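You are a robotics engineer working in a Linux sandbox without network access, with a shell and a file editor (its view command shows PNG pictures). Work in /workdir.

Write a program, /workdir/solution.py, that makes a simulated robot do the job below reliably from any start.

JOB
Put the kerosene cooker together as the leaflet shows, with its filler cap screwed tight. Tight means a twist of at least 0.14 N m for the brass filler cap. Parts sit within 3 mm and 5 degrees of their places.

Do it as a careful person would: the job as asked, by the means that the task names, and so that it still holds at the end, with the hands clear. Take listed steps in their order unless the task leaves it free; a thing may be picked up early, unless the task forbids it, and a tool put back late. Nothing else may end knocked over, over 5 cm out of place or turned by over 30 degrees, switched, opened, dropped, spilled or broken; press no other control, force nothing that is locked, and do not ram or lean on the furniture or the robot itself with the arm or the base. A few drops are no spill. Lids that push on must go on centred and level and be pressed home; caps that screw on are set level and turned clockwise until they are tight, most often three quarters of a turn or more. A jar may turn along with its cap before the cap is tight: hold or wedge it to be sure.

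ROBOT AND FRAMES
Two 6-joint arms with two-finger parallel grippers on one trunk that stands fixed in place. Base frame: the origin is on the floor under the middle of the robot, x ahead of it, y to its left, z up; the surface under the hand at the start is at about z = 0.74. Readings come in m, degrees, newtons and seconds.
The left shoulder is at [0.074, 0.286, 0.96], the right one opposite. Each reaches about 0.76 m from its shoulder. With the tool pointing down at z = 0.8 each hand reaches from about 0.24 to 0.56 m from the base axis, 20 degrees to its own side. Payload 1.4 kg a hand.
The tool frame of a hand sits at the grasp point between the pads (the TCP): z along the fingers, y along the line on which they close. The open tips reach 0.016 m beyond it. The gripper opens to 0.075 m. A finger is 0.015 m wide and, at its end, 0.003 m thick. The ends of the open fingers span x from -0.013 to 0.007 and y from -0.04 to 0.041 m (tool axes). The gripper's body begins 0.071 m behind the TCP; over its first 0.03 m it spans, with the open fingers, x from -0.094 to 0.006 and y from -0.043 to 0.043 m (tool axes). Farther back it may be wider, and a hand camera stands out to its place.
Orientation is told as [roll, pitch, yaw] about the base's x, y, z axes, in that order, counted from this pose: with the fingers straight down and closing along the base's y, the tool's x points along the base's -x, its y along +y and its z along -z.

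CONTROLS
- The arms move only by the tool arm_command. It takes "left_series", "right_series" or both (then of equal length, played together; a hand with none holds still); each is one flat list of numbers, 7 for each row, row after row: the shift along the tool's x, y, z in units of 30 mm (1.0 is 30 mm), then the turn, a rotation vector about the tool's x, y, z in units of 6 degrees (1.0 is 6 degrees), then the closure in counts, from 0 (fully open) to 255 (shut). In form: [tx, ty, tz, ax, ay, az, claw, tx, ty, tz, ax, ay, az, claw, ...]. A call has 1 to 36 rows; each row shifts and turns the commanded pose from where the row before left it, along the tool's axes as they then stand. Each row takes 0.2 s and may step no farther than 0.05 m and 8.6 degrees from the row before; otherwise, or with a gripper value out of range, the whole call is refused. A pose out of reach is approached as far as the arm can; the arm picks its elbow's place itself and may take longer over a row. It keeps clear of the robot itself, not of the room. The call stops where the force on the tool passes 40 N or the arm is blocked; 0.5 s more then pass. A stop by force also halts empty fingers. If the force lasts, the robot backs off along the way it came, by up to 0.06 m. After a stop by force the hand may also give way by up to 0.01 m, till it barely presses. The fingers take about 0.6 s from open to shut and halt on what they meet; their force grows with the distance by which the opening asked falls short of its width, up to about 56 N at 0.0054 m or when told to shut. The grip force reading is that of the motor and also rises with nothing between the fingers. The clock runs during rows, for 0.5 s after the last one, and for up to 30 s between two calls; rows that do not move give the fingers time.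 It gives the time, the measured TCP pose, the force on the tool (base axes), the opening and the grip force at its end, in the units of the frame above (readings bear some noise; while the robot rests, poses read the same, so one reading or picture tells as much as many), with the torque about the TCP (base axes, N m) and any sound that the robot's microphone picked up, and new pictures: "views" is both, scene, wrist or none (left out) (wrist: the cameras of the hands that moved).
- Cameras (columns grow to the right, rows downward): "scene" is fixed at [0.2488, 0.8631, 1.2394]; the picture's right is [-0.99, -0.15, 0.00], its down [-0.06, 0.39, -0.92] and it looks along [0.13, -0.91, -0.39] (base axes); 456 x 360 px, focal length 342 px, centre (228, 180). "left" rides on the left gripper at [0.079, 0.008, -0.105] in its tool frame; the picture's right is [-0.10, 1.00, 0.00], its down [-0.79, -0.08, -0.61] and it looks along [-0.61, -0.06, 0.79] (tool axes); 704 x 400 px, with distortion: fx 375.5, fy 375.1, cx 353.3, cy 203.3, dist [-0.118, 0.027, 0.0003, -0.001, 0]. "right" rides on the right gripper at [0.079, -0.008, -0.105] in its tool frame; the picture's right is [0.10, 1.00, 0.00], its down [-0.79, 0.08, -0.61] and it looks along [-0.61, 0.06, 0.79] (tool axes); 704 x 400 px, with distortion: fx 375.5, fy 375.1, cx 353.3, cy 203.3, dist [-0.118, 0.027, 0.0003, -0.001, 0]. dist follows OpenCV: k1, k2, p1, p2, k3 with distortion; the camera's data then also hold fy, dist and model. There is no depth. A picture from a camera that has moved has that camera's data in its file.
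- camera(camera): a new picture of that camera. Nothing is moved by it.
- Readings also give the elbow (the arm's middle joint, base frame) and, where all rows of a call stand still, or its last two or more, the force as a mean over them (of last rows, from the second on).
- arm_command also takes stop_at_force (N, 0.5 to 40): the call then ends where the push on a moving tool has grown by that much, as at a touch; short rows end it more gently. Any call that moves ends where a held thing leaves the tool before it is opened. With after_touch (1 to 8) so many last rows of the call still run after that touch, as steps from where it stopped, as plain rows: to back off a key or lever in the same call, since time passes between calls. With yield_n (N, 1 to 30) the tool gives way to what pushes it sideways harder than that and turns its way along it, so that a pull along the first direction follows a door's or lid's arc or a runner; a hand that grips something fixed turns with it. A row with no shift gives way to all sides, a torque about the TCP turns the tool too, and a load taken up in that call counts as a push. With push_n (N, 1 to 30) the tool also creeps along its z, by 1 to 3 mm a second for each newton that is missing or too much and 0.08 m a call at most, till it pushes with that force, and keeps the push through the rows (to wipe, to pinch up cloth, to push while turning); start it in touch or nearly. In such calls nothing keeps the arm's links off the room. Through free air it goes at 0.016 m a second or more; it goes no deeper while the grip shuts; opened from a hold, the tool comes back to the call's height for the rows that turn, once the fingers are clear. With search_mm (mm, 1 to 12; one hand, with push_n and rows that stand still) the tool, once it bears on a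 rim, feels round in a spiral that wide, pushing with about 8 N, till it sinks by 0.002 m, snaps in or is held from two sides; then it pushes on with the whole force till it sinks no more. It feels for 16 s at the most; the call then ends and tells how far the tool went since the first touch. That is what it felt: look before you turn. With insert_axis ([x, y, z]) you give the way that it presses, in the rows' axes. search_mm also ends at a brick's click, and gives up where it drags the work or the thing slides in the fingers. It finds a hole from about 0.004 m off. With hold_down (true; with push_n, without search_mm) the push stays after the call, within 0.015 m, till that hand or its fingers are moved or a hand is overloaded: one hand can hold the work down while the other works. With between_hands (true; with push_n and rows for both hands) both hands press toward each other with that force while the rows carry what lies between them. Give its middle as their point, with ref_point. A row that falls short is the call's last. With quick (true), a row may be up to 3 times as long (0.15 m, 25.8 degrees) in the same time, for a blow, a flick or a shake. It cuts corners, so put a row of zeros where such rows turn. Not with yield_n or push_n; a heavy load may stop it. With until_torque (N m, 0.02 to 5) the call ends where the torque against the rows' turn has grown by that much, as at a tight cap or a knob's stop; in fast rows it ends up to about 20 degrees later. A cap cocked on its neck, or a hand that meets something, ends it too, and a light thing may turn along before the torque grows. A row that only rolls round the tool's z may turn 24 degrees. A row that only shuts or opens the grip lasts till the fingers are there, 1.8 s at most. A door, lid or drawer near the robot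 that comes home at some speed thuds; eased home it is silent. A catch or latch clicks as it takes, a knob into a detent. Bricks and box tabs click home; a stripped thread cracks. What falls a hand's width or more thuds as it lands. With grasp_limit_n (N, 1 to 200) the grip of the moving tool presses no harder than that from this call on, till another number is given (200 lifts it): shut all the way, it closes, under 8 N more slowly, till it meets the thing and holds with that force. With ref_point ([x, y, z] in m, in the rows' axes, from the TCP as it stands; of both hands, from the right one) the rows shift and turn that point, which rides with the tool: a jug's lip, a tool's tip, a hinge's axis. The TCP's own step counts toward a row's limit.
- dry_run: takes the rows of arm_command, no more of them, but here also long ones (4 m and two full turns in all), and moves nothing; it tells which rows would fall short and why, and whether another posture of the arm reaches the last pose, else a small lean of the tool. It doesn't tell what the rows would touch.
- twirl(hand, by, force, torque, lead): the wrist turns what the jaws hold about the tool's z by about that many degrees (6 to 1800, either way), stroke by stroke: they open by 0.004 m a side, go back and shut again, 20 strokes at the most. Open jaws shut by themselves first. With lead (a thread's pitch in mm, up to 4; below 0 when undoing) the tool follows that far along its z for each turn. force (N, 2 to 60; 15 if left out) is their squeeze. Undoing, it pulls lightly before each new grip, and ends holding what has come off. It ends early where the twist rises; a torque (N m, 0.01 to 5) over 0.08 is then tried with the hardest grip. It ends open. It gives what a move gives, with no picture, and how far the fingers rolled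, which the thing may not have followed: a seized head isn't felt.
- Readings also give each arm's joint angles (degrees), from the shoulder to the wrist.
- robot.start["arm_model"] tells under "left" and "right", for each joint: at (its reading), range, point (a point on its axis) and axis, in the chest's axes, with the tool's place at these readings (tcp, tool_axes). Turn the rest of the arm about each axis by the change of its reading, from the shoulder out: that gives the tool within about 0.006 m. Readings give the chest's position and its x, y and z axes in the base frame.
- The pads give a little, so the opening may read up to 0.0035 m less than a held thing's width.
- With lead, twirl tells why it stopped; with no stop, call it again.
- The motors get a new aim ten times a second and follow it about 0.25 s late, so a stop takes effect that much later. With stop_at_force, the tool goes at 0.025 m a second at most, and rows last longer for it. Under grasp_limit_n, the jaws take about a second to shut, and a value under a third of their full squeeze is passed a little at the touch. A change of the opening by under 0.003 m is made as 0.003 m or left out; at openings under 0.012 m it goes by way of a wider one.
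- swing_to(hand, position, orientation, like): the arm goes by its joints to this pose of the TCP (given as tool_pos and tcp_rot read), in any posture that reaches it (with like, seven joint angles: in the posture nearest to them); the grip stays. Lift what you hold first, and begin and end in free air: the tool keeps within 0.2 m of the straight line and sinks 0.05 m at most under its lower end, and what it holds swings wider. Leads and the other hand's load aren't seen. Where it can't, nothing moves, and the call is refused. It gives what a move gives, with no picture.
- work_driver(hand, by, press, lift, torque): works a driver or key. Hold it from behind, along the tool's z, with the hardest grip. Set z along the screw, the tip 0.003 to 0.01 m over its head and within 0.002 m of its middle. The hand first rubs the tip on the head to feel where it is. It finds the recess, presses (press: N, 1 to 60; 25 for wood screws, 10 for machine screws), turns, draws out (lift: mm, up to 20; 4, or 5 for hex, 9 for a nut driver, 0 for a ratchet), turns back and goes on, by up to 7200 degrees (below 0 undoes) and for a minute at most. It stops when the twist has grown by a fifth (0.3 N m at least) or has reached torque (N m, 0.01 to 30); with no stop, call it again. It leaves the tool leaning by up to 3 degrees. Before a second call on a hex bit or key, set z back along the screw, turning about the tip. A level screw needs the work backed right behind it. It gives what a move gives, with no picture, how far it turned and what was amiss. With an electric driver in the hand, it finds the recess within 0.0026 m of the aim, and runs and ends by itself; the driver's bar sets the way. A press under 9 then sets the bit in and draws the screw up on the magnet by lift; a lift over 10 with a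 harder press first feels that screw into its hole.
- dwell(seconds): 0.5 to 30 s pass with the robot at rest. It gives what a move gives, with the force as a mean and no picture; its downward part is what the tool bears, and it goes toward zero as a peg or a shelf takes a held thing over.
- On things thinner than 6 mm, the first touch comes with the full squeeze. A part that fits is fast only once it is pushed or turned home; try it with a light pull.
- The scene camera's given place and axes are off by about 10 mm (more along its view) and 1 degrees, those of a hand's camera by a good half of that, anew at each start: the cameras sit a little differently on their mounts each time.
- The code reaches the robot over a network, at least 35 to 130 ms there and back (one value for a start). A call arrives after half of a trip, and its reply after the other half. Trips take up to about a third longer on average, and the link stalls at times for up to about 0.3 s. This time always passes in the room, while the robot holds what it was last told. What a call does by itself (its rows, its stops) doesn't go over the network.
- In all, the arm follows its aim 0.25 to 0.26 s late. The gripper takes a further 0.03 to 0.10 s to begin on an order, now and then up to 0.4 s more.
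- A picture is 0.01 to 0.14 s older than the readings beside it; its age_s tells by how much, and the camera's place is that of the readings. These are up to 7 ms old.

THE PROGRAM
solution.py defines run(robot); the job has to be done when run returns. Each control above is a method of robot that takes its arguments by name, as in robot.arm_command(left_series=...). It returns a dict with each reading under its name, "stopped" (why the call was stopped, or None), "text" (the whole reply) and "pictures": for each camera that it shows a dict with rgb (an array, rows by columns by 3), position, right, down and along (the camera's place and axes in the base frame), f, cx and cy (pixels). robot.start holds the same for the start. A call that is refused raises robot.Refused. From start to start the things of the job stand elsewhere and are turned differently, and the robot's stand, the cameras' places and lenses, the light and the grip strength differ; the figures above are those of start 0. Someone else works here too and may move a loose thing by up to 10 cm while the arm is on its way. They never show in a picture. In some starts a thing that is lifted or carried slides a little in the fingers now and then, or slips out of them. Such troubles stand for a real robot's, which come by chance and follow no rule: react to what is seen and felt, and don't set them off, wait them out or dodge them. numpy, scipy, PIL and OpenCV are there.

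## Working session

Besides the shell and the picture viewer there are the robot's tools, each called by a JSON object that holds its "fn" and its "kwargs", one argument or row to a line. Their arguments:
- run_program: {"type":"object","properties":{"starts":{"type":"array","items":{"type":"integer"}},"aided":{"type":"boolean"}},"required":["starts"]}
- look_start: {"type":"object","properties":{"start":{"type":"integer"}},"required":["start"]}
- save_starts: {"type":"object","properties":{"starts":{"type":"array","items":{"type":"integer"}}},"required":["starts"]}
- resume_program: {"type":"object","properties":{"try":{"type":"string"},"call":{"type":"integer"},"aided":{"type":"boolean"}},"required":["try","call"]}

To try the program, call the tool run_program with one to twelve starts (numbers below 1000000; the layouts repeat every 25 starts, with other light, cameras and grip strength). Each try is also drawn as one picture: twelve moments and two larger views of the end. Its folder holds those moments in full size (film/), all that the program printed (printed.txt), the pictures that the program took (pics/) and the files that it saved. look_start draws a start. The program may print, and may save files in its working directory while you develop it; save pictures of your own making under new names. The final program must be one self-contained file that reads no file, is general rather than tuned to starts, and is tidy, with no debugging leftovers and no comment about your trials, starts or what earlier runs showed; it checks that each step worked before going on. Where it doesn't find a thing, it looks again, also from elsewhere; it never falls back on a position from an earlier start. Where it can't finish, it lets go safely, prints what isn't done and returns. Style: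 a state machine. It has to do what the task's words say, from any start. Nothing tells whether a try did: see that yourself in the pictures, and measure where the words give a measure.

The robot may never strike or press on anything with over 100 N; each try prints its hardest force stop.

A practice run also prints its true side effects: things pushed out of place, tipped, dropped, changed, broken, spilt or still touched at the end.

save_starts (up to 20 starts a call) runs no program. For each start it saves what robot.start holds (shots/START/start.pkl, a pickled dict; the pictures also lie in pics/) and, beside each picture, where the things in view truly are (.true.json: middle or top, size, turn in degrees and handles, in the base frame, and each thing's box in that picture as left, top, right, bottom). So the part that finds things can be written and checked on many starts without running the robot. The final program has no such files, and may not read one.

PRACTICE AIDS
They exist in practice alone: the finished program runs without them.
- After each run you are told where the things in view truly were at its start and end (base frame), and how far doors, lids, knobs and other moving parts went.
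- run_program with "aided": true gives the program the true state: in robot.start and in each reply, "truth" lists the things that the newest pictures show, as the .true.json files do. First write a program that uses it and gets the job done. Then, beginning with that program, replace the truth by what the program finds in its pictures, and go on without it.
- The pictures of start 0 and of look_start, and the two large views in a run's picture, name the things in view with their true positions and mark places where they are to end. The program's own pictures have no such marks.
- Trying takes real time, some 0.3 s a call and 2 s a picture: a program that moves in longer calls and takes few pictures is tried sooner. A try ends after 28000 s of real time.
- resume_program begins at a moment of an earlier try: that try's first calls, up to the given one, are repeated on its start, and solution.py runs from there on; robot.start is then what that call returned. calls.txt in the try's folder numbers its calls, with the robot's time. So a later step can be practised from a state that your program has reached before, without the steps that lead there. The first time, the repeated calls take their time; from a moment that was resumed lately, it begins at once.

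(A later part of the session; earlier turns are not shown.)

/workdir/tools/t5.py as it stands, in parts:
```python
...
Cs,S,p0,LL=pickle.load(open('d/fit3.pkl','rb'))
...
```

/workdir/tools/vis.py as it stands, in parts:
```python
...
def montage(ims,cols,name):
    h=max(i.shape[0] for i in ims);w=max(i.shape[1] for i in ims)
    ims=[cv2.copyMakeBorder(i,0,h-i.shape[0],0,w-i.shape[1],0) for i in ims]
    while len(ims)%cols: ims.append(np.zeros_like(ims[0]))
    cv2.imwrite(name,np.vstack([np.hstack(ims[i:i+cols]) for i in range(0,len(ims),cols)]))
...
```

```bash
cd /workdir; cat tools/vis.py; cat tools/shapes.py
```

```text
import numpy as np, cv2
from scipy.spatial.transform import Rotation as Rot
def unit(v): return v/np.maximum(np.linalg.norm(v,axis=-1,keepdims=True),1e-12)
def expm(v): return cv2.Rodrigues(np.asarray(v,float))[0]
def logm(R): return Rot.from_matrix(R).as_rotvec()
def pose(R=np.eye(3),p=(0,0,0)):
    T=np.eye(4);T[:3,:3]=R;T[:3,3]=p;return T
def inv(T): return pose(T[:3,:3].T,-T[:3,:3].T@T[:3,3])
def apply(T,X): return X@T[:3,:3].T+T[:3,3]
def rotz(d): return expm([0,0,np.radians(d)])

class Shape:
    """lathes: (x, y, [(r, z)...]) in mm, profile counter-clockwise; boxes: (x, y, yaw, lx, ly, z0, z1)"""
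    def __init__(s,lathes=(),boxes=()):
        s.lathes=[(np.array([x,y,0])/1e3,np.array(p,float)/1e3) for x,y,p in lathes]
        s.boxes=[(pose(rotz(a),np.array([x,y,(z0+z1)/2])/1e3),np.array([lx,ly,z1-z0])/2e3) for x,y,a,lx,ly,z0,z1 in boxes]
        V=[]
        for o,p in s.lathes: V+=[(o[0],o[1],r,z) for r,z in p]
        s.signs=np.array([[i,j,k] for i in(-1,1) for j in(-1,1) for k in(-1,1)])
        for T,h in s.boxes: V+=[(x,y,0,z) for x,y,z in apply(T,s.signs*h)]
        s.V=np.array(V)
    def points(s,key):
        a,b=key[:,0].astype(int),key[:,1].astype(int)
        v=s.V[a]+(s.V[b]-s.V[a])*key[:,2:3]
        return np.c_[v[:,0]+v[:,2]*np.cos(key[:,3]),v[:,1]+v[:,2]*np.sin(key[:,3]),v[:,3]]
    def edges(s,eye,step):
        """key (a,b,lam,theta), tangent, outline flag"""
        K,Tn,O=[],[],[];base=0
        for o,p in s.lathes:
            c=eye-o;rho=np.hypot(c[0],c[1]);az=np.arctan2(c[1],c[0])
            d=np.diff(p,axis=0);n=unit(np.c_[d[:,1],-d[:,0]])
            A=n[:,0]*rho;B=n[:,0]*p[:-1,0]-n[:,1]*(c[2]-p[:-1,1])
            for i,(r,z) in enumerate(p):
                if r<1e-4: continue
                m=max(12,int(2*np.pi*r/step));th=az+(np.arange(m)+.5)*2*np.pi/m
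                i0,i1=max(i-1,0),min(i,len(d)-1)
                f0=A[i0]*np.cos(th-az)>B[i0];f1=A[i1]*np.cos(th-az)>B[i1]
                convex=d[i0,0]*d[i1,1]-d[i0,1]*d[i1,0]>=-1e-12
                k=(f0|f1) if convex else (f0&f1)
                th=th[k];z0=np.zeros(len(th))
                K.append(np.c_[z0+base+i,z0+base+i,z0,th]);Tn.append(np.c_[-np.sin(th),np.cos(th),z0]);O.append((f0^f1)[k])
            for i in range(len(d)):
                if n[i,0]<.1 or abs(B[i])>=A[i]: continue
                m=int(np.hypot(*d[i])/step+.5)
                for sg in(-1,1):
                    th=az+sg*np.arccos(B[i]/A[i]);lam=(np.arange(m)+.5)/max(m,1);z0=np.zeros(m)
                    K.append(np.c_[z0+base+i,z0+base+i+1,lam,z0+th]);Tn.append(np.tile([d[i,0]*np.cos(th),d[i,0]*np.sin(th),d[i,1]],(m,1)));O.append(z0==0)
            base+=len(p)
        for T,h in s.boxes:
            c=apply(inv(T),eye)
            for a in range(8):
                for ax,bit in enumerate((4,2,1)):
                    if a&bit: continue
                    front=[s.signs[a,j]*c[j]>h[j] for j in range(3) if j!=ax]
                    if not any(front): continue
                    m=int(2*h[ax]/step+.5);z0=np.zeros(m)
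                    K.append(np.c_[z0+base+a,z0+base+a+bit,(np.arange(m)+.5)/max(m,1),z0]);Tn.append(np.tile(T[:3,ax],(m,1)));O.append(np.full(m,not all(front)))
            base+=8
        return np.vstack(K),unit(np.vstack(Tn)),np.concatenate(O)
    def hides(s,X,eye,near=.0008):
        """whether the solid lies between each point and the eye (part's frame)"""
        D=eye-X;L=np.linalg.norm(D,axis=1);D=D/L[:,None];hit=np.zeros(len(X),bool)
        dz=np.where(abs(D[:,2])<1e-6,1e-6,D[:,2]);a=D[:,0]**2+D[:,1]**2+1e-12
        for o,p in s.lathes:
            Y=X-o;b=Y[:,0]*D[:,0]+Y[:,1]*D[:,1];c=Y[:,0]**2+Y[:,1]**2
            t0,t1=(p[:,1].min()-Y[:,2])/dz,(p[:,1].max()-Y[:,2])/dz
            lo,hi=np.maximum(np.minimum(t0,t1)-1e-5,near),np.minimum(np.maximum(t0,t1)+1e-5,L)
            t=np.clip(-b/a,lo,hi)
            k=np.nonzero((lo<hi)&((a*t+2*b)*t+c<p[:,0].max()**2)&~hit)[0]
            if not len(k): continue
            r0,z0=p[:-1,0,None],p[:-1,1,None];dr=np.diff(p[:,0])[:,None];dh=np.diff(p[:,1])[:,None]
            dh=np.where(abs(dh)<1e-7,1e-7,dh)
            # along the face (0..1) the ray is at t = u + v*lam
            u=(z0-Y[k,2])/dz[k];v=dh/dz[k]
            qa=a[k]*v*v-dr*dr;qb=(a[k]*u+b[k])*v-r0*dr;qc=(a[k]*u+2*b[k])*u+c[k]-r0*r0
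            disc=qb*qb-qa*qc;root=np.sqrt(np.maximum(disc,0));qa=np.where(abs(qa)<1e-20,1e-20,qa)
            for sg in(-1,1):
                lam=(-qb+sg*root)/qa;t=u+v*lam
                hit[k]|=((disc>0)&(lam>0)&(lam<1)&(t>near)&(t<L[k])).any(0)
        for T,h in s.boxes:
            Y=apply(inv(T),X);E=D@T[:3,:3];E=np.where(abs(E)<1e-9,1e-9,E)
            t0,t1=(-h-Y)/E,(h-Y)/E
            hit|=np.maximum(np.minimum(t0,t1).max(1),near)<np.minimum(np.maximum(t0,t1).min(1),L)
        return hit

class View:
    def __init__(s,pic,mask=None):
        s.rgb=pic['rgb'];s.f=np.array([pic['f'],pic.get('fy',pic['f'])]);s.c=np.array([pic['cx'],pic['cy']])
        s.dist=np.array(pic.get('dist',np.zeros(5)),float)
        s.read=pose(Rot.from_matrix(np.array([pic['right'],pic['down'],pic['along']]).T).as_matrix(),pic['position'])
        s.img=cv2.GaussianBlur(np.log(s.rgb.astype(np.float32)+25),(0,0),.6)
        s.h,s.w=s.rgb.shape[:2]
        s.free=np.ones((s.h,s.w),bool) if mask is None else mask>0
    def project(s,X):
        z=np.maximum(X[...,2],1e-3);x,y=X[...,0]/z,X[...,1]/z
        k1,k2,p1,p2,k3=s.dist;r=np.minimum(x*x+y*y,4);g=1+r*(k1+r*(k2+r*k3))
        return np.stack([x*g+2*p1*x*y+p2*(r+2*x*x),y*g+p1*(r+2*y*y)+2*p2*x*y],-1)*s.f+s.c
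    def rays(s,uv):
        K=np.array([[s.f[0],0,s.c[0]],[0,s.f[1],s.c[1]],[0,0,1]])
        xy=cv2.undistortPointsIter(np.asarray(uv,float).reshape(-1,1,2),K,s.dist,None,None,(3,20,1e-8)).reshape(-1,2)
        return np.c_[xy,np.ones(len(xy))]
    def shows(s,uv,edge=3):
        u,v=np.round(uv[...,0]).astype(int),np.round(uv[...,1]).astype(int)
        ok=(u>=edge)&(v>=edge)&(u<s.w-edge)&(v<s.h-edge)
        return ok&s.free[np.clip(v,0,s.h-1),np.clip(u,0,s.w-1)]
    def sample(s,img,uv):
        uv=uv.astype(np.float32)
        return cv2.remap(img,uv[...,0],uv[...,1],cv2.INTER_LINEAR,borderMode=cv2.BORDER_REPLICATE)
    def outline(s,shape,T,others=(),px=5):
        """visible edge samples of a shape with pose T in the camera frame"""
        eye=inv(T)[:3,3]
        key,tan,out=shape.edges(eye,max(px*np.linalg.norm(T[:3,3])/s.f[0],.001))
        X=shape.points(key);Xc=apply(T,X);uv=s.project(Xc)
        k=np.nonzero((Xc[:,2]>.03)&s.shows(uv))[0]
        if len(k): k=k[~shape.hides(X[k],eye)]
        for sh,To in others:
            if len(k): k=k[~sh.hides(apply(inv(To),Xc[k]),inv(To)[:3,3])]
        t=unit(s.project(Xc[k]+1e-4*tan[k]@T[:3,:3].T)-uv[k])
        return dict(key=key[k],X=X[k],uv=uv[k],t=t,out=out[k])
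    def profile(s,uv,t,reach):
        """colour gradient across the edge, at half-pixel steps"""
        n=np.c_[-t[:,1],t[:,0]];d=np.arange(-2*reach-2,2*reach+3)/2
        P=uv[:,None]+d[None,:,None]*n[:,None]
        I=sum(s.sample(s.img,P+k*t[:,None]) for k in(-1.5,0,1.5))/3
        G=np.linalg.norm(I[:,2:]-I[:,:-2],axis=2)*s.shows(P[:,1:-1],1)
        return G,d[1:-1],n
    def match(s,e,reach):
        """nearest clear edge for each sample: plane normals in the camera frame, offsets, strength"""
        if not len(e['uv']): return np.zeros((0,3)),np.zeros(0),np.zeros(0)
        G,d,n=s.profile(e['uv'],e['t'],reach)
        a,b,c=G[:,:-2],G[:,1:-1],G[:,2:];d=d[1:-1]
        peak=(b>a)&(b>=c)&(a>0)&(c>0)
        score=peak*np.minimum(b,.35)*np.exp(-.5*(d/(.6*reach))**2)
        j=score.argmax(1);i=np.arange(len(j));a,b,c=a[i,j],b[i,j],c[i,j]
        off=d[j]+.25*(a-c)/np.minimum(a-2*b+c,-1e-6)
        off=np.where(peak[i,j],off,0)
        w=np.clip((b-.025)/.1,0,1)*peak[i,j]
        m=e['uv']+off[:,None]*n
        N=np.cross(s.rays(m),s.rays(m+e['t']));N/=np.linalg.norm(N[:,:2],axis=1,keepdims=True)
        return N*s.f[0],off,w
def residual(N,X,T):
    """pixel residuals and their derivative by a shift and turn of the part in its own frame"""
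    Xc=apply(T,X);z=Xc[:,2];r=(N*Xc).sum(1)/z
    g=(N-r[:,None]*np.array([0,0,1]))/z[:,None]@T[:3,:3]
    return r,np.c_[g,np.cross(X,g)]
def nudge(T,d): return T@pose(expm(d[3:]),d[:3])
def offset(A,B):
    D=inv(A)@B;return np.r_[D[:3,3],logm(D[:3,:3])]
def draw(view,items,scale=2,crop=None,gamma=.8):
    im=cv2.resize((255*(view.rgb[...,::-1]/255.)**gamma).astype(np.uint8),None,fx=scale,fy=scale,interpolation=cv2.INTER_CUBIC)
    U=[]
    for uv,col in items:
        for u in uv: cv2.circle(im,(int(((u[0]+.5)*scale-.5)*8),int(((u[1]+.5)*scale-.5)*8)),7,col,-1,cv2.LINE_AA,3)
        U.append(uv)
    if crop is not None:
        U=np.vstack(U);c=(U.max(0)+U.min(0))/2*scale;x0=int(np.clip(c[0]-crop[0]/2,0,im.shape[1]-crop[0]));y0=int(np.clip(c[1]-crop[1]/2,0,im.shape[0]-crop[1]))
        im=im[y0:y0+crop[1],x0:x0+crop[0]]
    return im[::-1,::-1].copy()
def montage(ims,cols,name):
    h=max(i.shape[0] for i in ims);w=max(i.shape[1] for i in ims)
    ims=[cv2.copyMakeBorder(i,0,h-i.shape[0],0,w-i.shape[1],0) for i in ims]
    while len(ims)%cols: ims.append(np.zeros_like(ims[0]))
    cv2.imwrite(name,np.vstack([np.hstack(ims[i:i+cols]) for i in range(0,len(ims),cols)]))
BINS=12
def edge_maps(view,blur):
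    """per edge direction: how much a clear edge of that direction lies near each pixel"""
    if not hasattr(view,'ridge'):
        gx,gy=cv2.Scharr(view.img,-1,1,0)/32,cv2.Scharr(view.img,-1,0,1)/32
        a,b,c=(gx*gx).sum(2),(gx*gy).sum(2),(gy*gy).sum(2)
        mag=np.sqrt((a+c)/2+np.sqrt(((a-c)/2)**2+b*b));ang=.5*np.arctan2(2*b,a-c)
        yy,xx=np.mgrid[:view.h,:view.w].astype(np.float32);n=np.dstack([np.cos(ang),np.sin(ang)]);g=np.dstack([xx,yy])
        top=(mag>=view.sample(mag,g+n))&(mag>view.sample(mag,g-n))&view.free
        view.ridge=(top*np.clip((mag-.02)/.06,0,1)).astype(np.float32);view.ang=ang;view.maps={}
    if blur not in view.maps:
        M=[]
        for k in range(BINS):
            e=view.ridge*np.maximum(np.cos(2*(view.ang-k*np.pi/BINS)),0)**4
            e=np.minimum(cv2.GaussianBlur(e.astype(np.float32),(0,0),blur)*blur*2.5,1)
            M.append((e-cv2.blur(e,(31,31)))*view.free)
        view.maps[blur]=np.array(M)
    return view.maps[blur]
def bins(t): return np.round(np.arctan2(t[...,0],-t[...,1])/np.pi*BINS).astype(int)%BINS
def slide(view,e,reach,blur):
    M=np.pad(edge_maps(view,blur),((0,0),(reach,reach),(reach,reach)))
    S=np.zeros((2*reach+1,)*2,np.float32)
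    for (u,v),b in zip(np.round(e['uv']).astype(int),bins(e['t'])): S+=M[b,v:v+2*reach+1,u:u+2*reach+1]
    j=np.unravel_index(S.argmax(),S.shape)
    return np.array([j[1],j[0]])-reach,S.max()
def swing(view,uv,d):
    a,b=unit(view.rays([uv,uv+d]));return pose(expm(np.cross(a,b)))
from vis import *
P=dict(tb=4,tR=95,tH=50,tc=4,tcz=4,co=43.1,cH=59.5,ci=42.7,ci2=40.6,cH2=57.1,cf=50,sr=78,so=8.4,sH=66.3,si=6.2,si2=4,sH2=64,nr=76,no=9.3,nH=65.7,
 jR=49.5,jH=86,oR=38.5,oH=71,lR=6.5,lH=135,pR=4,pH=147,kR=13.5,kH=18,bx=860,by=340,
 bR=40,bH=10,plR=52,pl0=41,pl1=43,r2=43,r2H=51,r1=32,r1H=51,boR=20,boH0=50,boR1=17,boH=53,knR=6.5,knH=78,
 iR=24,iH=57,icR=27,icH=60,ikR=6.5,ikH=78,
 sRo=70,sRi=57,sRH=12,eR=78,eo=8.5,ei=4.5,eH=12,pr0=36,pr1=76,prW=5,prZ0=12,prZ1=26,rkx=-345,rky=0,rkL=250,rkW=30,rkH=16)
def tank(p):
    g=lambda *k:[p[i] for i in k]
    L=[(0,0,[(0,0),(p['tR']-p['tb'],0),(p['tR'],p['tb']),(p['tR'],p['tH']-p['tcz']),(p['tR']-p['tc'],p['tH']),g('co','tH'),g('co','cH'),g('ci2','cH2'),g('ci2','cf'),(0,p['cf'])])]
    for a in(45,135,225,315):
        L.append((p['sr']*np.cos(np.radians(a)),p['sr']*np.sin(np.radians(a)),[g('so','tH'),g('so','sH'),g('si','sH'),g('si2','sH2'),g('si2','tH')]))
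    L.append((0,-p['nr'],[g('no','tH'),g('no','nH'),(0,p['nH'])]))
    return Shape(L)
def tube(R,H,t): return Shape([(0,0,[(R-t,0),(R,0),(R,H),(R-t,H),(R-t,0)])])
def jacket(p): return tube(p['jR'],p['jH'],p.get('jt',2))
def outer(p): return tube(p['oR'],p['oH'],p.get('ot',2))
def leg(p): return Shape([(0,0,[(p['lR'],14),(p['lR'],p['lH']),(p['pR'],p['lH']),(p['pR'],p['pH']-1.5),(p['pR']-1.5,p['pH']),(0,p['pH'])])])
def cap(p): return Shape([(0,0,[(0,0),(p['kR'],0),(p['kR'],p['kH']),(0,p['kH'])])])
def board(p): return Shape(boxes=[(0,0,0,p['bx'],p['by'],-12,0),(-p['rkx'],p['rky'],90,p['rkL'],p['rkW'],0,p['rkH'])])
def burner(p):
    g=lambda *k:[p[i] for i in k]
    return Shape([(0,0,[(0,0),(p['bR'],0),g('bR','bH'),(0,p['bH'])]),
      (0,0,[(0,p['pl0']),g('plR','pl0'),g('plR','pl1'),g('r2','pl1'),g('r2','r2H'),(p['r2']-1.3,p['r2H']),(p['r2']-1.3,p['pl1']),g('r1','pl1'),g('r1','r1H'),(p['r1']-1.3,p['r1H']),(p['r1']-1.3,p['pl1']),g('boR','pl1'),g('boR','boH0'),g('boR1','boH'),g('knR','boH'),(p['knR'],p['knH']-2),(p['knR']-2,p['knH']),(0,p['knH'])])])
def inner(p):
    g=lambda *k:[p[i] for i in k]
    return Shape([(0,0,[(0,0),(p['iR'],0),g('iR','iH'),g('icR','iH'),g('icR','icH'),g('ikR','icH'),(p['ikR'],p['ikH']-2),(p['ikR']-2,p['ikH']),(0,p['ikH'])])])
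def support(p):
    g=lambda *k:[p[i] for i in k]
    L=[(0,0,[(p['sRi'],0),(p['sRo'],0),g('sRo','sRH'),g('sRi','sRH'),(p['sRi'],0)])];B=[]
    for a in(45,135,225,315):
        L.append((p['eR']*np.cos(np.radians(a)),p['eR']*np.sin(np.radians(a)),[(p['ei'],0),(p['eo'],0),g('eo','eH'),g('ei','eH'),(p['ei'],0)]))
        m=(p['pr0']+p['pr1'])/2
        B.append((m*np.cos(np.radians(a-45)),m*np.sin(np.radians(a-45)),a-45,p['pr1']-p['pr0'],p['prW'],p['prZ0'],p['prZ1']))
    return Shape(L,B)
```

View /workdir/start0/pics/000_scene.png

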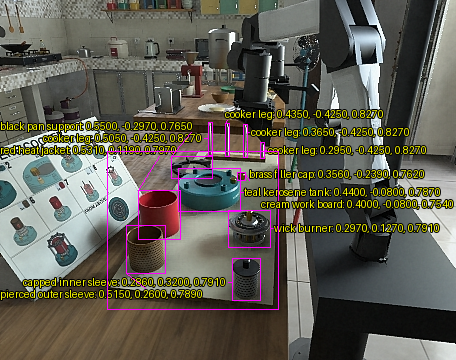

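```bash
cd /workdir; cat tools/off.py; cat tools/t5.py; cat tools/f1.py; ls d/s0 d/h; python3 -c "
import pickle;Cs,S,p,LL=pickle.load(open('d/fit3.pkl','rb'));print({k:round(float(v),1) for k,v in p.items()})"; cat shots/0/pics/000_scene.true.json 2>/dev/null | head -c 3000; ls shots/0 shots/0/pics
```

```text
import sys,pickle,json;sys.path.insert(0,'/workdir/tools')
from shapes import *
import shapes
from sfm import hand_mask
np.set_printoptions(precision=3,suppress=True,linewidth=200)
NAMES={'tank':'tank','burner':'burner','inner':'inner','outer':'outer','jacket':'jacket','leg':'leg','support':'support','cap':'cap','board':'board'}
def scene(start):
    out={}
    for c in['scene','left','right']:
        for t in json.load(open(f'/workdir/shots/{start}/pics/000_{c}.true.json'))['things']:
            n=[k for k in NAMES if k in t['name'].split()]
            if not n: continue
            n=n[0];z=.752 if n=='board' else t['foot_top_z'][0]
            out[(n,tuple(t['centre']))]=(n,pose(rotz(t['yaw']),[*t['centre'][:2],z]))
    return list(out.values())
def fit_cam(v,C,items,occl,reaches,prior=None):
    for reach in reaches:
        M=[]
        rel=[(sh,inv(C)@T) for sh,T in items];oc=rel+[(sh,inv(C)@T) for sh,T in occl]
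        for (sh,T),(_,Tc) in zip(items,rel):
            e=v.outline(sh,Tc,[o for o in oc if o[1] is not Tc]);N,off,w=v.match(e,reach);M.append((N,apply(T,e['X']),w))
        N,X,w=[np.concatenate([m[i] for m in M]) for i in range(3)]
        W=inv(C)
        for it in range(4):
            r,J=residual(N,X,W);ww=w/(1+(r/(.25*reach))**2)
            W=nudge(W,-np.linalg.solve(J.T@(J*ww[:,None])+np.diag([1e4]*3+[1e3]*3),J.T@(ww*r)))
        C=inv(W)
    return C,(w*(abs(r)<1)).sum()/max(len(r),1)
def coarse(v,C,sh,T,reach=70):
    best=None
    for sc in(.94,.97,1,1.03,1.06):
        Tc=inv(C)@T;Tc[:3,3]*=sc
        e=v.outline(sh,Tc)
        if len(e['uv'])<20: continue
        d,s=slide(v,e,reach,2.)
        if best is None or s>best[0]: best=(s,swing(v,e['uv'].mean(0),d)@Tc)
    return C if best is None else T@inv(best[1])
def build(p): return {n:getattr(shapes,n)(p) for n in NAMES if hasattr(shapes,n)}
def joint(V,Cs,S,p,free,use,reach,move=()):
    """one Gauss-Newton step on cameras, shape parameters and part places. V[i]=(view,start key)"""
    B=build(p);Bd={}
    for k in free: Bd[k]=build({**p,k:p[k]+.01})
    idx={};n=len(free)
    for key in S:
        for j,(nm,T) in enumerate(S[key]):
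            if nm in move: idx[key,j]=n;n+=3
    H=np.eye(n)*.05;g=np.zeros(n);back=[];res={}
    for i in idx.values(): H[i:i+3,i:i+3]=np.diag([1e5,1e5,1e2])
    for (v,key),C in zip(V,Cs):
        rel=[(B[nm],inv(C)@T) if nm in B else None for nm,T in S[key]]
        A=[];Jc=[];R=[];W=[]
        for j,(nm,T) in enumerate(S[key]):
            if nm not in use: continue
            e=v.outline(*rel[j],[o for o in rel if o is not None and o is not rel[j]],px=4)
            if not len(e['X']): continue
            N,off,w=v.match(e,reach);r,J=residual(N,e['X'],rel[j][1]);_,Jw=residual(N,apply(T,e['X']),inv(C))
            a=np.zeros((len(r),n))
            for c,k in enumerate(free):
                if not np.array_equal(Bd[k][nm].V,B[nm].V): a[:,c]=(J[:,:3]*(Bd[k][nm].points(e['key'])-e['X'])).sum(1)/.01
            if (key,j) in idx: a[:,idx[key,j]:idx[key,j]+3]=J[:,[0,1,5]]
            A.append(a);Jc.append(Jw);R.append(r);W.append(w/(1+(r/(.25*reach))**2))
            res.setdefault(nm,[]).append(np.c_[e['key'][:,:2],r,w])
        A,Jc,R,W=map(np.concatenate,(A,Jc,R,W))
        Hi=np.linalg.inv(Jc.T@(Jc*W[:,None])+np.diag([1e4]*3+[1e3]*3));Q=A.T@(Jc*W[:,None]);gc=Jc.T@(W*R)
        H+=A.T@(A*W[:,None])-Q@Hi@Q.T;g+=A.T@(W*R)-Q@Hi@gc;back.append((Hi,Q,gc))
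    d=-np.linalg.solve(H,g)
    for i,(Hi,Q,gc) in enumerate(back): Cs[i]=inv(nudge(inv(Cs[i]),-Hi@(gc+Q.T@d)))
    for c,k in enumerate(free): p[k]+=d[c]
    for (key,j),i in idx.items(): S[key][j]=(S[key][j][0],nudge(S[key][j][1],np.array([d[i],d[i+1],0,0,0,d[i+2]])))
    return {k:np.vstack(r) for k,r in res.items()}
def show(V,Cs,S,p,sel,name,scale=1,cols=2,only=None,crop=None,px=5):
    B=build(p);ims=[]
    for i in sel:
        v,key=V[i];rel=[(B[nm],inv(Cs[i])@T,nm) for nm,T in S[key] if nm in B];it=[]
        for o in rel:
            if only and o[2] not in only: continue
            e=v.outline(o[0],o[1],[q[:2] for q in rel if q is not o],px=px);N,off,w=v.match(e,3)
            ok=(w>0)&(abs(off)<1);it+=[(e['uv'][ok],(0,255,0)),(e['uv'][~ok],(255,0,255))]
        im=draw(v,it,scale,crop);cv2.putText(im,str(i),(3,15),0,.5,(0,255,255),1);ims.append(im)
    montage(ims,cols,name)
from off import *
from base import rpy2R,ik,SH
from scipy.optimize import least_squares
Cs,S,p0,LL=pickle.load(open('d/fit3.pkl','rb'))
Ls={st:pickle.load(open(f'runs/005_start{st}/log.pkl','rb')) for st in(0,5,7)}
def fk(side,q,axes=False):
    A=[(0,0,1),(0,1,0),(0,1,0),(0,1,0),(-1,0,0),(0,0,-1)];Pn=[(0,0,0),(.02,0,0),(.02,0,.264),(.265,0,.324),(.265,0,.25),(.265,0,.25)]
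    T=pose(p=SH[side]);ax=[]
    for a,o,d in zip(A,Pn,np.radians(q-np.array([0,0,90,90,90,0]))):
        ax.append((T[:3,:3]@a,apply(T,np.array(o))))
        R=expm(np.array(a)*d);T=T@pose(R,o-R@o)
    T=T@pose(np.diag([-1.,1,-1]),[.221,0,.0837])
    return (T,ax) if axes else T
def data(st,side):
    out=[]
    for (s,i),C in zip(LL,Cs):
        l=Ls[s][i]
        if s!=st or l['side']!=side: continue
        H=pose(rpy2R(l['read'][side+'_tcp_rot']),l['read'][side+'_tool_pos']);q=ik(side,H[:3,3],H[:3,:3])
        assert abs(fk(side,q)-H).max()<1e-6
        out.append((q,inv(H)@View(l['pic']).read,C,q-ik(side,*l['cmd']),i))
    return out
if __name__=='__main__':
  for st in(0,5,7):
    for side in('left','right'):
        D=data(st,side);M0=D[0][1]
        for mode in range(3):
            def res(x):
                r=[]
                for q,M,C,dq,i in D:
                    T,ax=fk(side,q,True)
                    com=apply(T,np.array([-.04,0,-.13]))
                    tau=np.array([np.cross(com-o,[0,0,-1])@a for a,o in ax])
                    qq=q+x[:6]+(x[12:18]*tau if mode>0 else 0)
                    Tt=fk(side,qq)
                    if mode>1: Tt=pose(expm(np.radians([x[21],x[22],0])),x[18:21]/1e3)@Tt
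                    d=offset(Tt@nudge(M,np.r_[x[6:9]/1e3,np.radians(x[9:12])]),C)
                    r.append(np.r_[d[:3]*1e3,np.degrees(d[3:])*4])
                return np.r_[np.ravel(r),x*.01]
            o=least_squares(res,np.zeros(23),loss='soft_l1',f_scale=1);r=res(o.x)[:-23].reshape(-1,6)
            print(st,side,mode,'dq',o.x[:6].round(2),'mount',o.x[6:12].round(1),'sag',o.x[12:18].round(1),o.x[18:].round(1),'mad',(np.median(abs(r),0)*1.5/[1,1,1,4,4,4]).round(2))
from off import *
from base import rpy2R
from scipy.optimize import least_squares
L=pickle.load(open('runs/006_start0/log.pkl','rb'))
def mount(pic,rd,side): return inv(pose(rpy2R(rd[side+'_tcp_rot']),rd[side+'_tool_pos']))@View(pic).read
MN={}
for side in('left','right'):
    Ms=[mount(d['pictures'][side],d,side) for d in[pickle.load(open(f'shots/{s}/start.pkl','rb')) for s in range(20)]]
    MN[side]=pose(Rot.from_matrix(np.array(Ms)[:,:3,:3]).mean().as_matrix(),np.mean(Ms,0)[:3,3]);print(side,MN[side].round(4),np.std(Ms,0).max())
v=View(L[7]['pic']);M=MN['right']
pairs=dict(A0=((235.5,236.5),(428.5,253.5)),B0=((230.5,238),(434.5,254.5)),C0=((242.3,217),(427.5,236)),B1=((196,193),(465,214)),A1=((155.5,92.5),(488.5,109.5)),B2=((84,90),(559,132)))
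for dy in(0,):
  for k,(a,b) in pairs.items():
    r=v.rays([[703-a[0],399-a[1]],[703-b[0],399-b[1]]])@M[:3,:3].T
    print(k,[(M[:3,3]+ri*(s*.0375-M[1,3])/ri[1]).round(4) for ri,s in zip(r,(1,-1))],[(M[:3,3]+ri*(.006-M[0,3])/ri[0]).round(4) for ri in r])
pickle.dump(MN,open('d/mn.pkl','wb'))
d/h:
00.png
01.png
02.png
03.png
04.png
05.png
06.png
07.png
08.png
09.png
10.png
11.png
12.png
13.png
14.png
15.png
16.png
17.png
18.png
19.png
20.png
21.png
22.png
23.png
24.png
25.png

d/s0:
00.png
01.png
02.png
03.png
04.png
05.png
06.png
07.png
08.png
09.png
10.png
11.png
12.png
13.png
14.png
15.png
16.png
17.png
18.png
19.png
20.png
21.png
22.png
23.png
24.png
25.png
26.png
27.png
28.png
29.png
30.png
31.png
32.png
33.png
34.png
35.png
36.png
37.png
38.png
39.png
40.png
41.png
42.png
43.png
44.png
45.png
46.png
47.png
48.png
49.png
50.png
51.png
52.png
53.png
54.png
{'tb': 4.9, 'tR': 95.0, 'tH': 55.0, 'tc': 4.0, 'tcz': 4.2, 'co': 42.9, 'cH': 64.5, 'ci': 42.7, 'ci2': 40.6, 'cH2': 62.0, 'cf': 55.0, 'sr': 78.0, 'so': 8.4, 'sH': 71.3, 'si': 6.2, 'si2': 4.0, 'sH2': 69.0, 'nr': 76.1, 'no': 9.3, 'nH': 69.8, 'jR': 49.4, 'jH': 90.1, 'oR': 37.8, 'oH': 74.1, 'lR': 6.2, 'lH': 133.9, 'pR': 4.0, 'pH': 147.6, 'kR': 13.5, 'kH': 18.3, 'bx': 860.1, 'by': 339.9, 'bR': 39.6, 'bH': 11.1, 'plR': 52.4, 'pl0': 41.4, 'pl1': 42.2, 'r2': 43.9, 'r2H': 50.9, 'r1': 32.6, 'r1H': 50.8, 'boR': 20.6, 'boH0': 48.8, 'boR1': 17.6, 'boH': 52.2, 'knR': 6.8, 'knH': 77.9, 'iR': 23.8, 'iH': 58.8, 'icR': 27.7, 'icH': 59.5, 'ikR': 6.5, 'ikH': 78.0, 'sRo': 71.8, 'sRi': 59.6, 'sRH': 11.9, 'eR': 77.9, 'eo': 9.1, 'ei': 4.2, 'eH': 11.8, 'pr0': 36.8, 'pr1': 75.5, 'prW': 4.6, 'prZ0': 12.7, 'prZ1': 25.5, 'rkx': -345.6, 'rky': 0.3, 'rkL': 241.5, 'rkW': 31.6, 'rkH': 15.5}
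{"time_s": 0.0, "things": [{"name": "teal kerosene tank", "centre": [0.44, -0.08, 0.787], "size": [0.19, 0.19, 0.071], "yaw": -90.0, "tilt": 0, "foot_top_z": [0.752, 0.823], "box": [178, 168, 240, 211]}, {"name": "wick burner", "centre": [0.297, 0.127, 0.791], "size": [0.104, 0.104, 0.078], "yaw": -22.0, "tilt": 0, "foot_top_z": [0.752, 0.83], "box": [228, 210, 270, 247]}, {"name": "capped inner sleeve", "centre": [0.286, 0.32, 0.791], "size": [0.054, 0.054, 0.078], "yaw": -20.0, "tilt": 0, "foot_top_z": [0.752, 0.83], "box": [232, 258, 260, 300]}, {"name": "pierced outer sleeve", "centre": [0.515, 0.26, 0.789], "size": [0.077, 0.077, 0.074], "yaw": 37.0, "tilt": 0, "foot_top_z": [0.752, 0.826], "box": [126, 225, 165, 273]}, {"name": "red heat jacket", "centre": [0.531, 0.119, 0.797], "size": [0.099, 0.099, 0.09], "yaw": -168.0, "tilt": 0, "foot_top_z": [0.752, 0.842], "box": [138, 190, 180, 239]}, {"name": "cooker leg", "centre": [0.295, -0.425, 0.827], "size": [0.013, 0.013, 0.147], "yaw": -90.0, "tilt": 0, "foot_top_z": [0.754, 0.901], "box": [260, 142, 264, 158]}, {"name": "cooker leg", "centre": [0.365, -0.425, 0.827], "size": [0.013, 0.013, 0.147], "yaw": -90.0, "tilt": 0, "foot_top_z": [0.754, 0.901], "box": [243, 124, 247, 157]}, {"name": "cooker leg", "centre": [0.435, -0.425, 0.827], "size": [0.013, 0.013, 0.147], "yaw": -90.0, "tilt": 0, "foot_top_z": [0.754, 0.901], "box": [225, 123, 229, 156]}, {"name": "cooker leg", "centre": [0.505, -0.425, 0.827], "size": [0.013, 0.013, 0.147], "yaw": -90.0, "tilt": 0, "foot_top_z": [0.754, 0.901], "box": [208, 122, 212, 155]}, {"name": "black pan support", "centre": [0.55, -0.297, 0.765], "size": [0.152, 0.152, 0.026], "yaw": -62.0, "tilt": 0, "foot_top_z": [0.752, 0.778], "box": [171, 156, 212, 178]}, {"name": "brass filler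 cap", "centre": [0.356, -0.239, 0.762], "size": [0.027, 0.027, 0.02], "yaw": 10.0, "tilt": 0, "foot_top_z": [0.752, 0.772], "box": [237, 172, 245, 180]}, {"name": "cream work board", "centre": [0.4, -0.08, 0.754], "size": [0.86, 0.34, 0.028], "yaw": -90.0, "tilt": 0, "foot_top_z": [0.74, 0.768], "box": [107, 151, 278, 309]}]}shots/0:
pics
start.pkl

shots/0/pics:
000_left.json
000_left.png
000_left.true.json
000_right.json
000_right.png
000_right.true.json
000_scene.json
000_scene.png
000_scene.true.json
```

View /workdir/start0/pics/000_left.png

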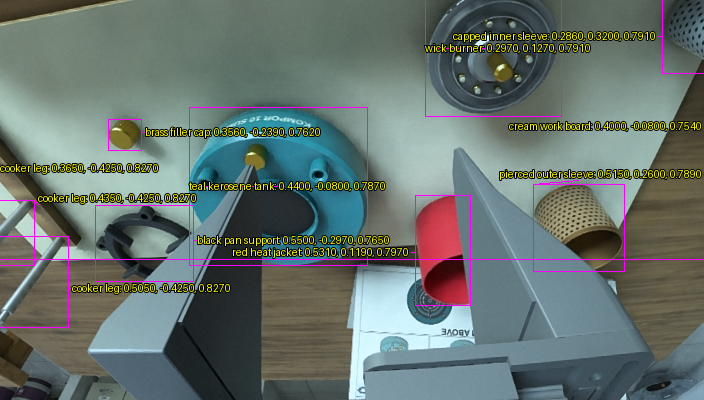

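```bash
cd /workdir; export OMP_NUM_THREADS=1; cat > tools/f2.py <<'E'
from off import *
L=pickle.load(open('runs/006_start0/log.pkl','rb'))
for i,l in enumerate(L): print(i,l['side'],l['tag'],l['read']['left_width'],l['read']['right_width'],end=' | ')
ims=[]
for i in (7,):
    im=cv2.resize((255*(L[i]['pic']['rgb'][::-1,::-1,::-1]/255.)**.7).astype(np.uint8),None,fx=2,fy=2,interpolation=cv2.INTER_CUBIC)
    for x in range(0,704,50): cv2.putText(im,str(x),(2*x,595),0,.4,(0,255,255),1);cv2.line(im,(2*x,575),(2*x,585),(0,255,255))
    for y in range(0,300,50): cv2.putText(im,str(y),(12,2*y+4),0,.4,(0,255,255),1);cv2.line(im,(0,2*y),(10,2*y),(0,255,255))
    ims.append(im[:600])
montage(ims,1,'v/a.png')
E
cd /workdir && PYTHONPATH=tools python3 tools/f2.py; cat tools/mont.py; python3 tools/mont.py v/b.png 3 0.65 1 d/h/0[1-6].png d/h/1[4-9].png
```

```text
import sys,cv2,numpy as np
# mont.py out cols scale rot files...
out,cols,scale,rot=sys.argv[1],int(sys.argv[2]),float(sys.argv[3]),int(sys.argv[4])
ims=[]
for f in sys.argv[5:]:
    im=cv2.imread(f)
    if rot: im=im[::-1,::-1].copy()
    im=cv2.resize(im,None,fx=scale,fy=scale,interpolation=cv2.INTER_CUBIC if scale>1 else cv2.INTER_AREA)
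    cv2.putText(im,'/'.join(f.split('/')[-3:]).replace('/pics',''),(3,12),0,0.4,(0,255,255),1)
    ims.append(im)
h=max(i.shape[0] for i in ims);w=max(i.shape[1] for i in ims)
ims=[cv2.copyMakeBorder(i,0,h-i.shape[0],0,w-i.shape[1],0) for i in ims]
while len(ims)%cols: ims.append(np.zeros_like(ims[0]))
cv2.imwrite(out,np.vstack([np.hstack(ims[i:i+cols]) for i in range(0,len(ims),cols)]))Traceback (most recent call last):
  File "/workdir/tools/f2.py", line 1, in <module>
    from off import *
  File "/workdir/tools/off.py", line 2, in <module>
    from shapes import *
  File "/workdir/tools/shapes.py", line 1, in <module>
    from vis import *
  File "/workdir/tools/vis.py", line 1, in <module>
    import numpy as np, cv2
ModuleNotFoundError: No module named 'cv2'
```

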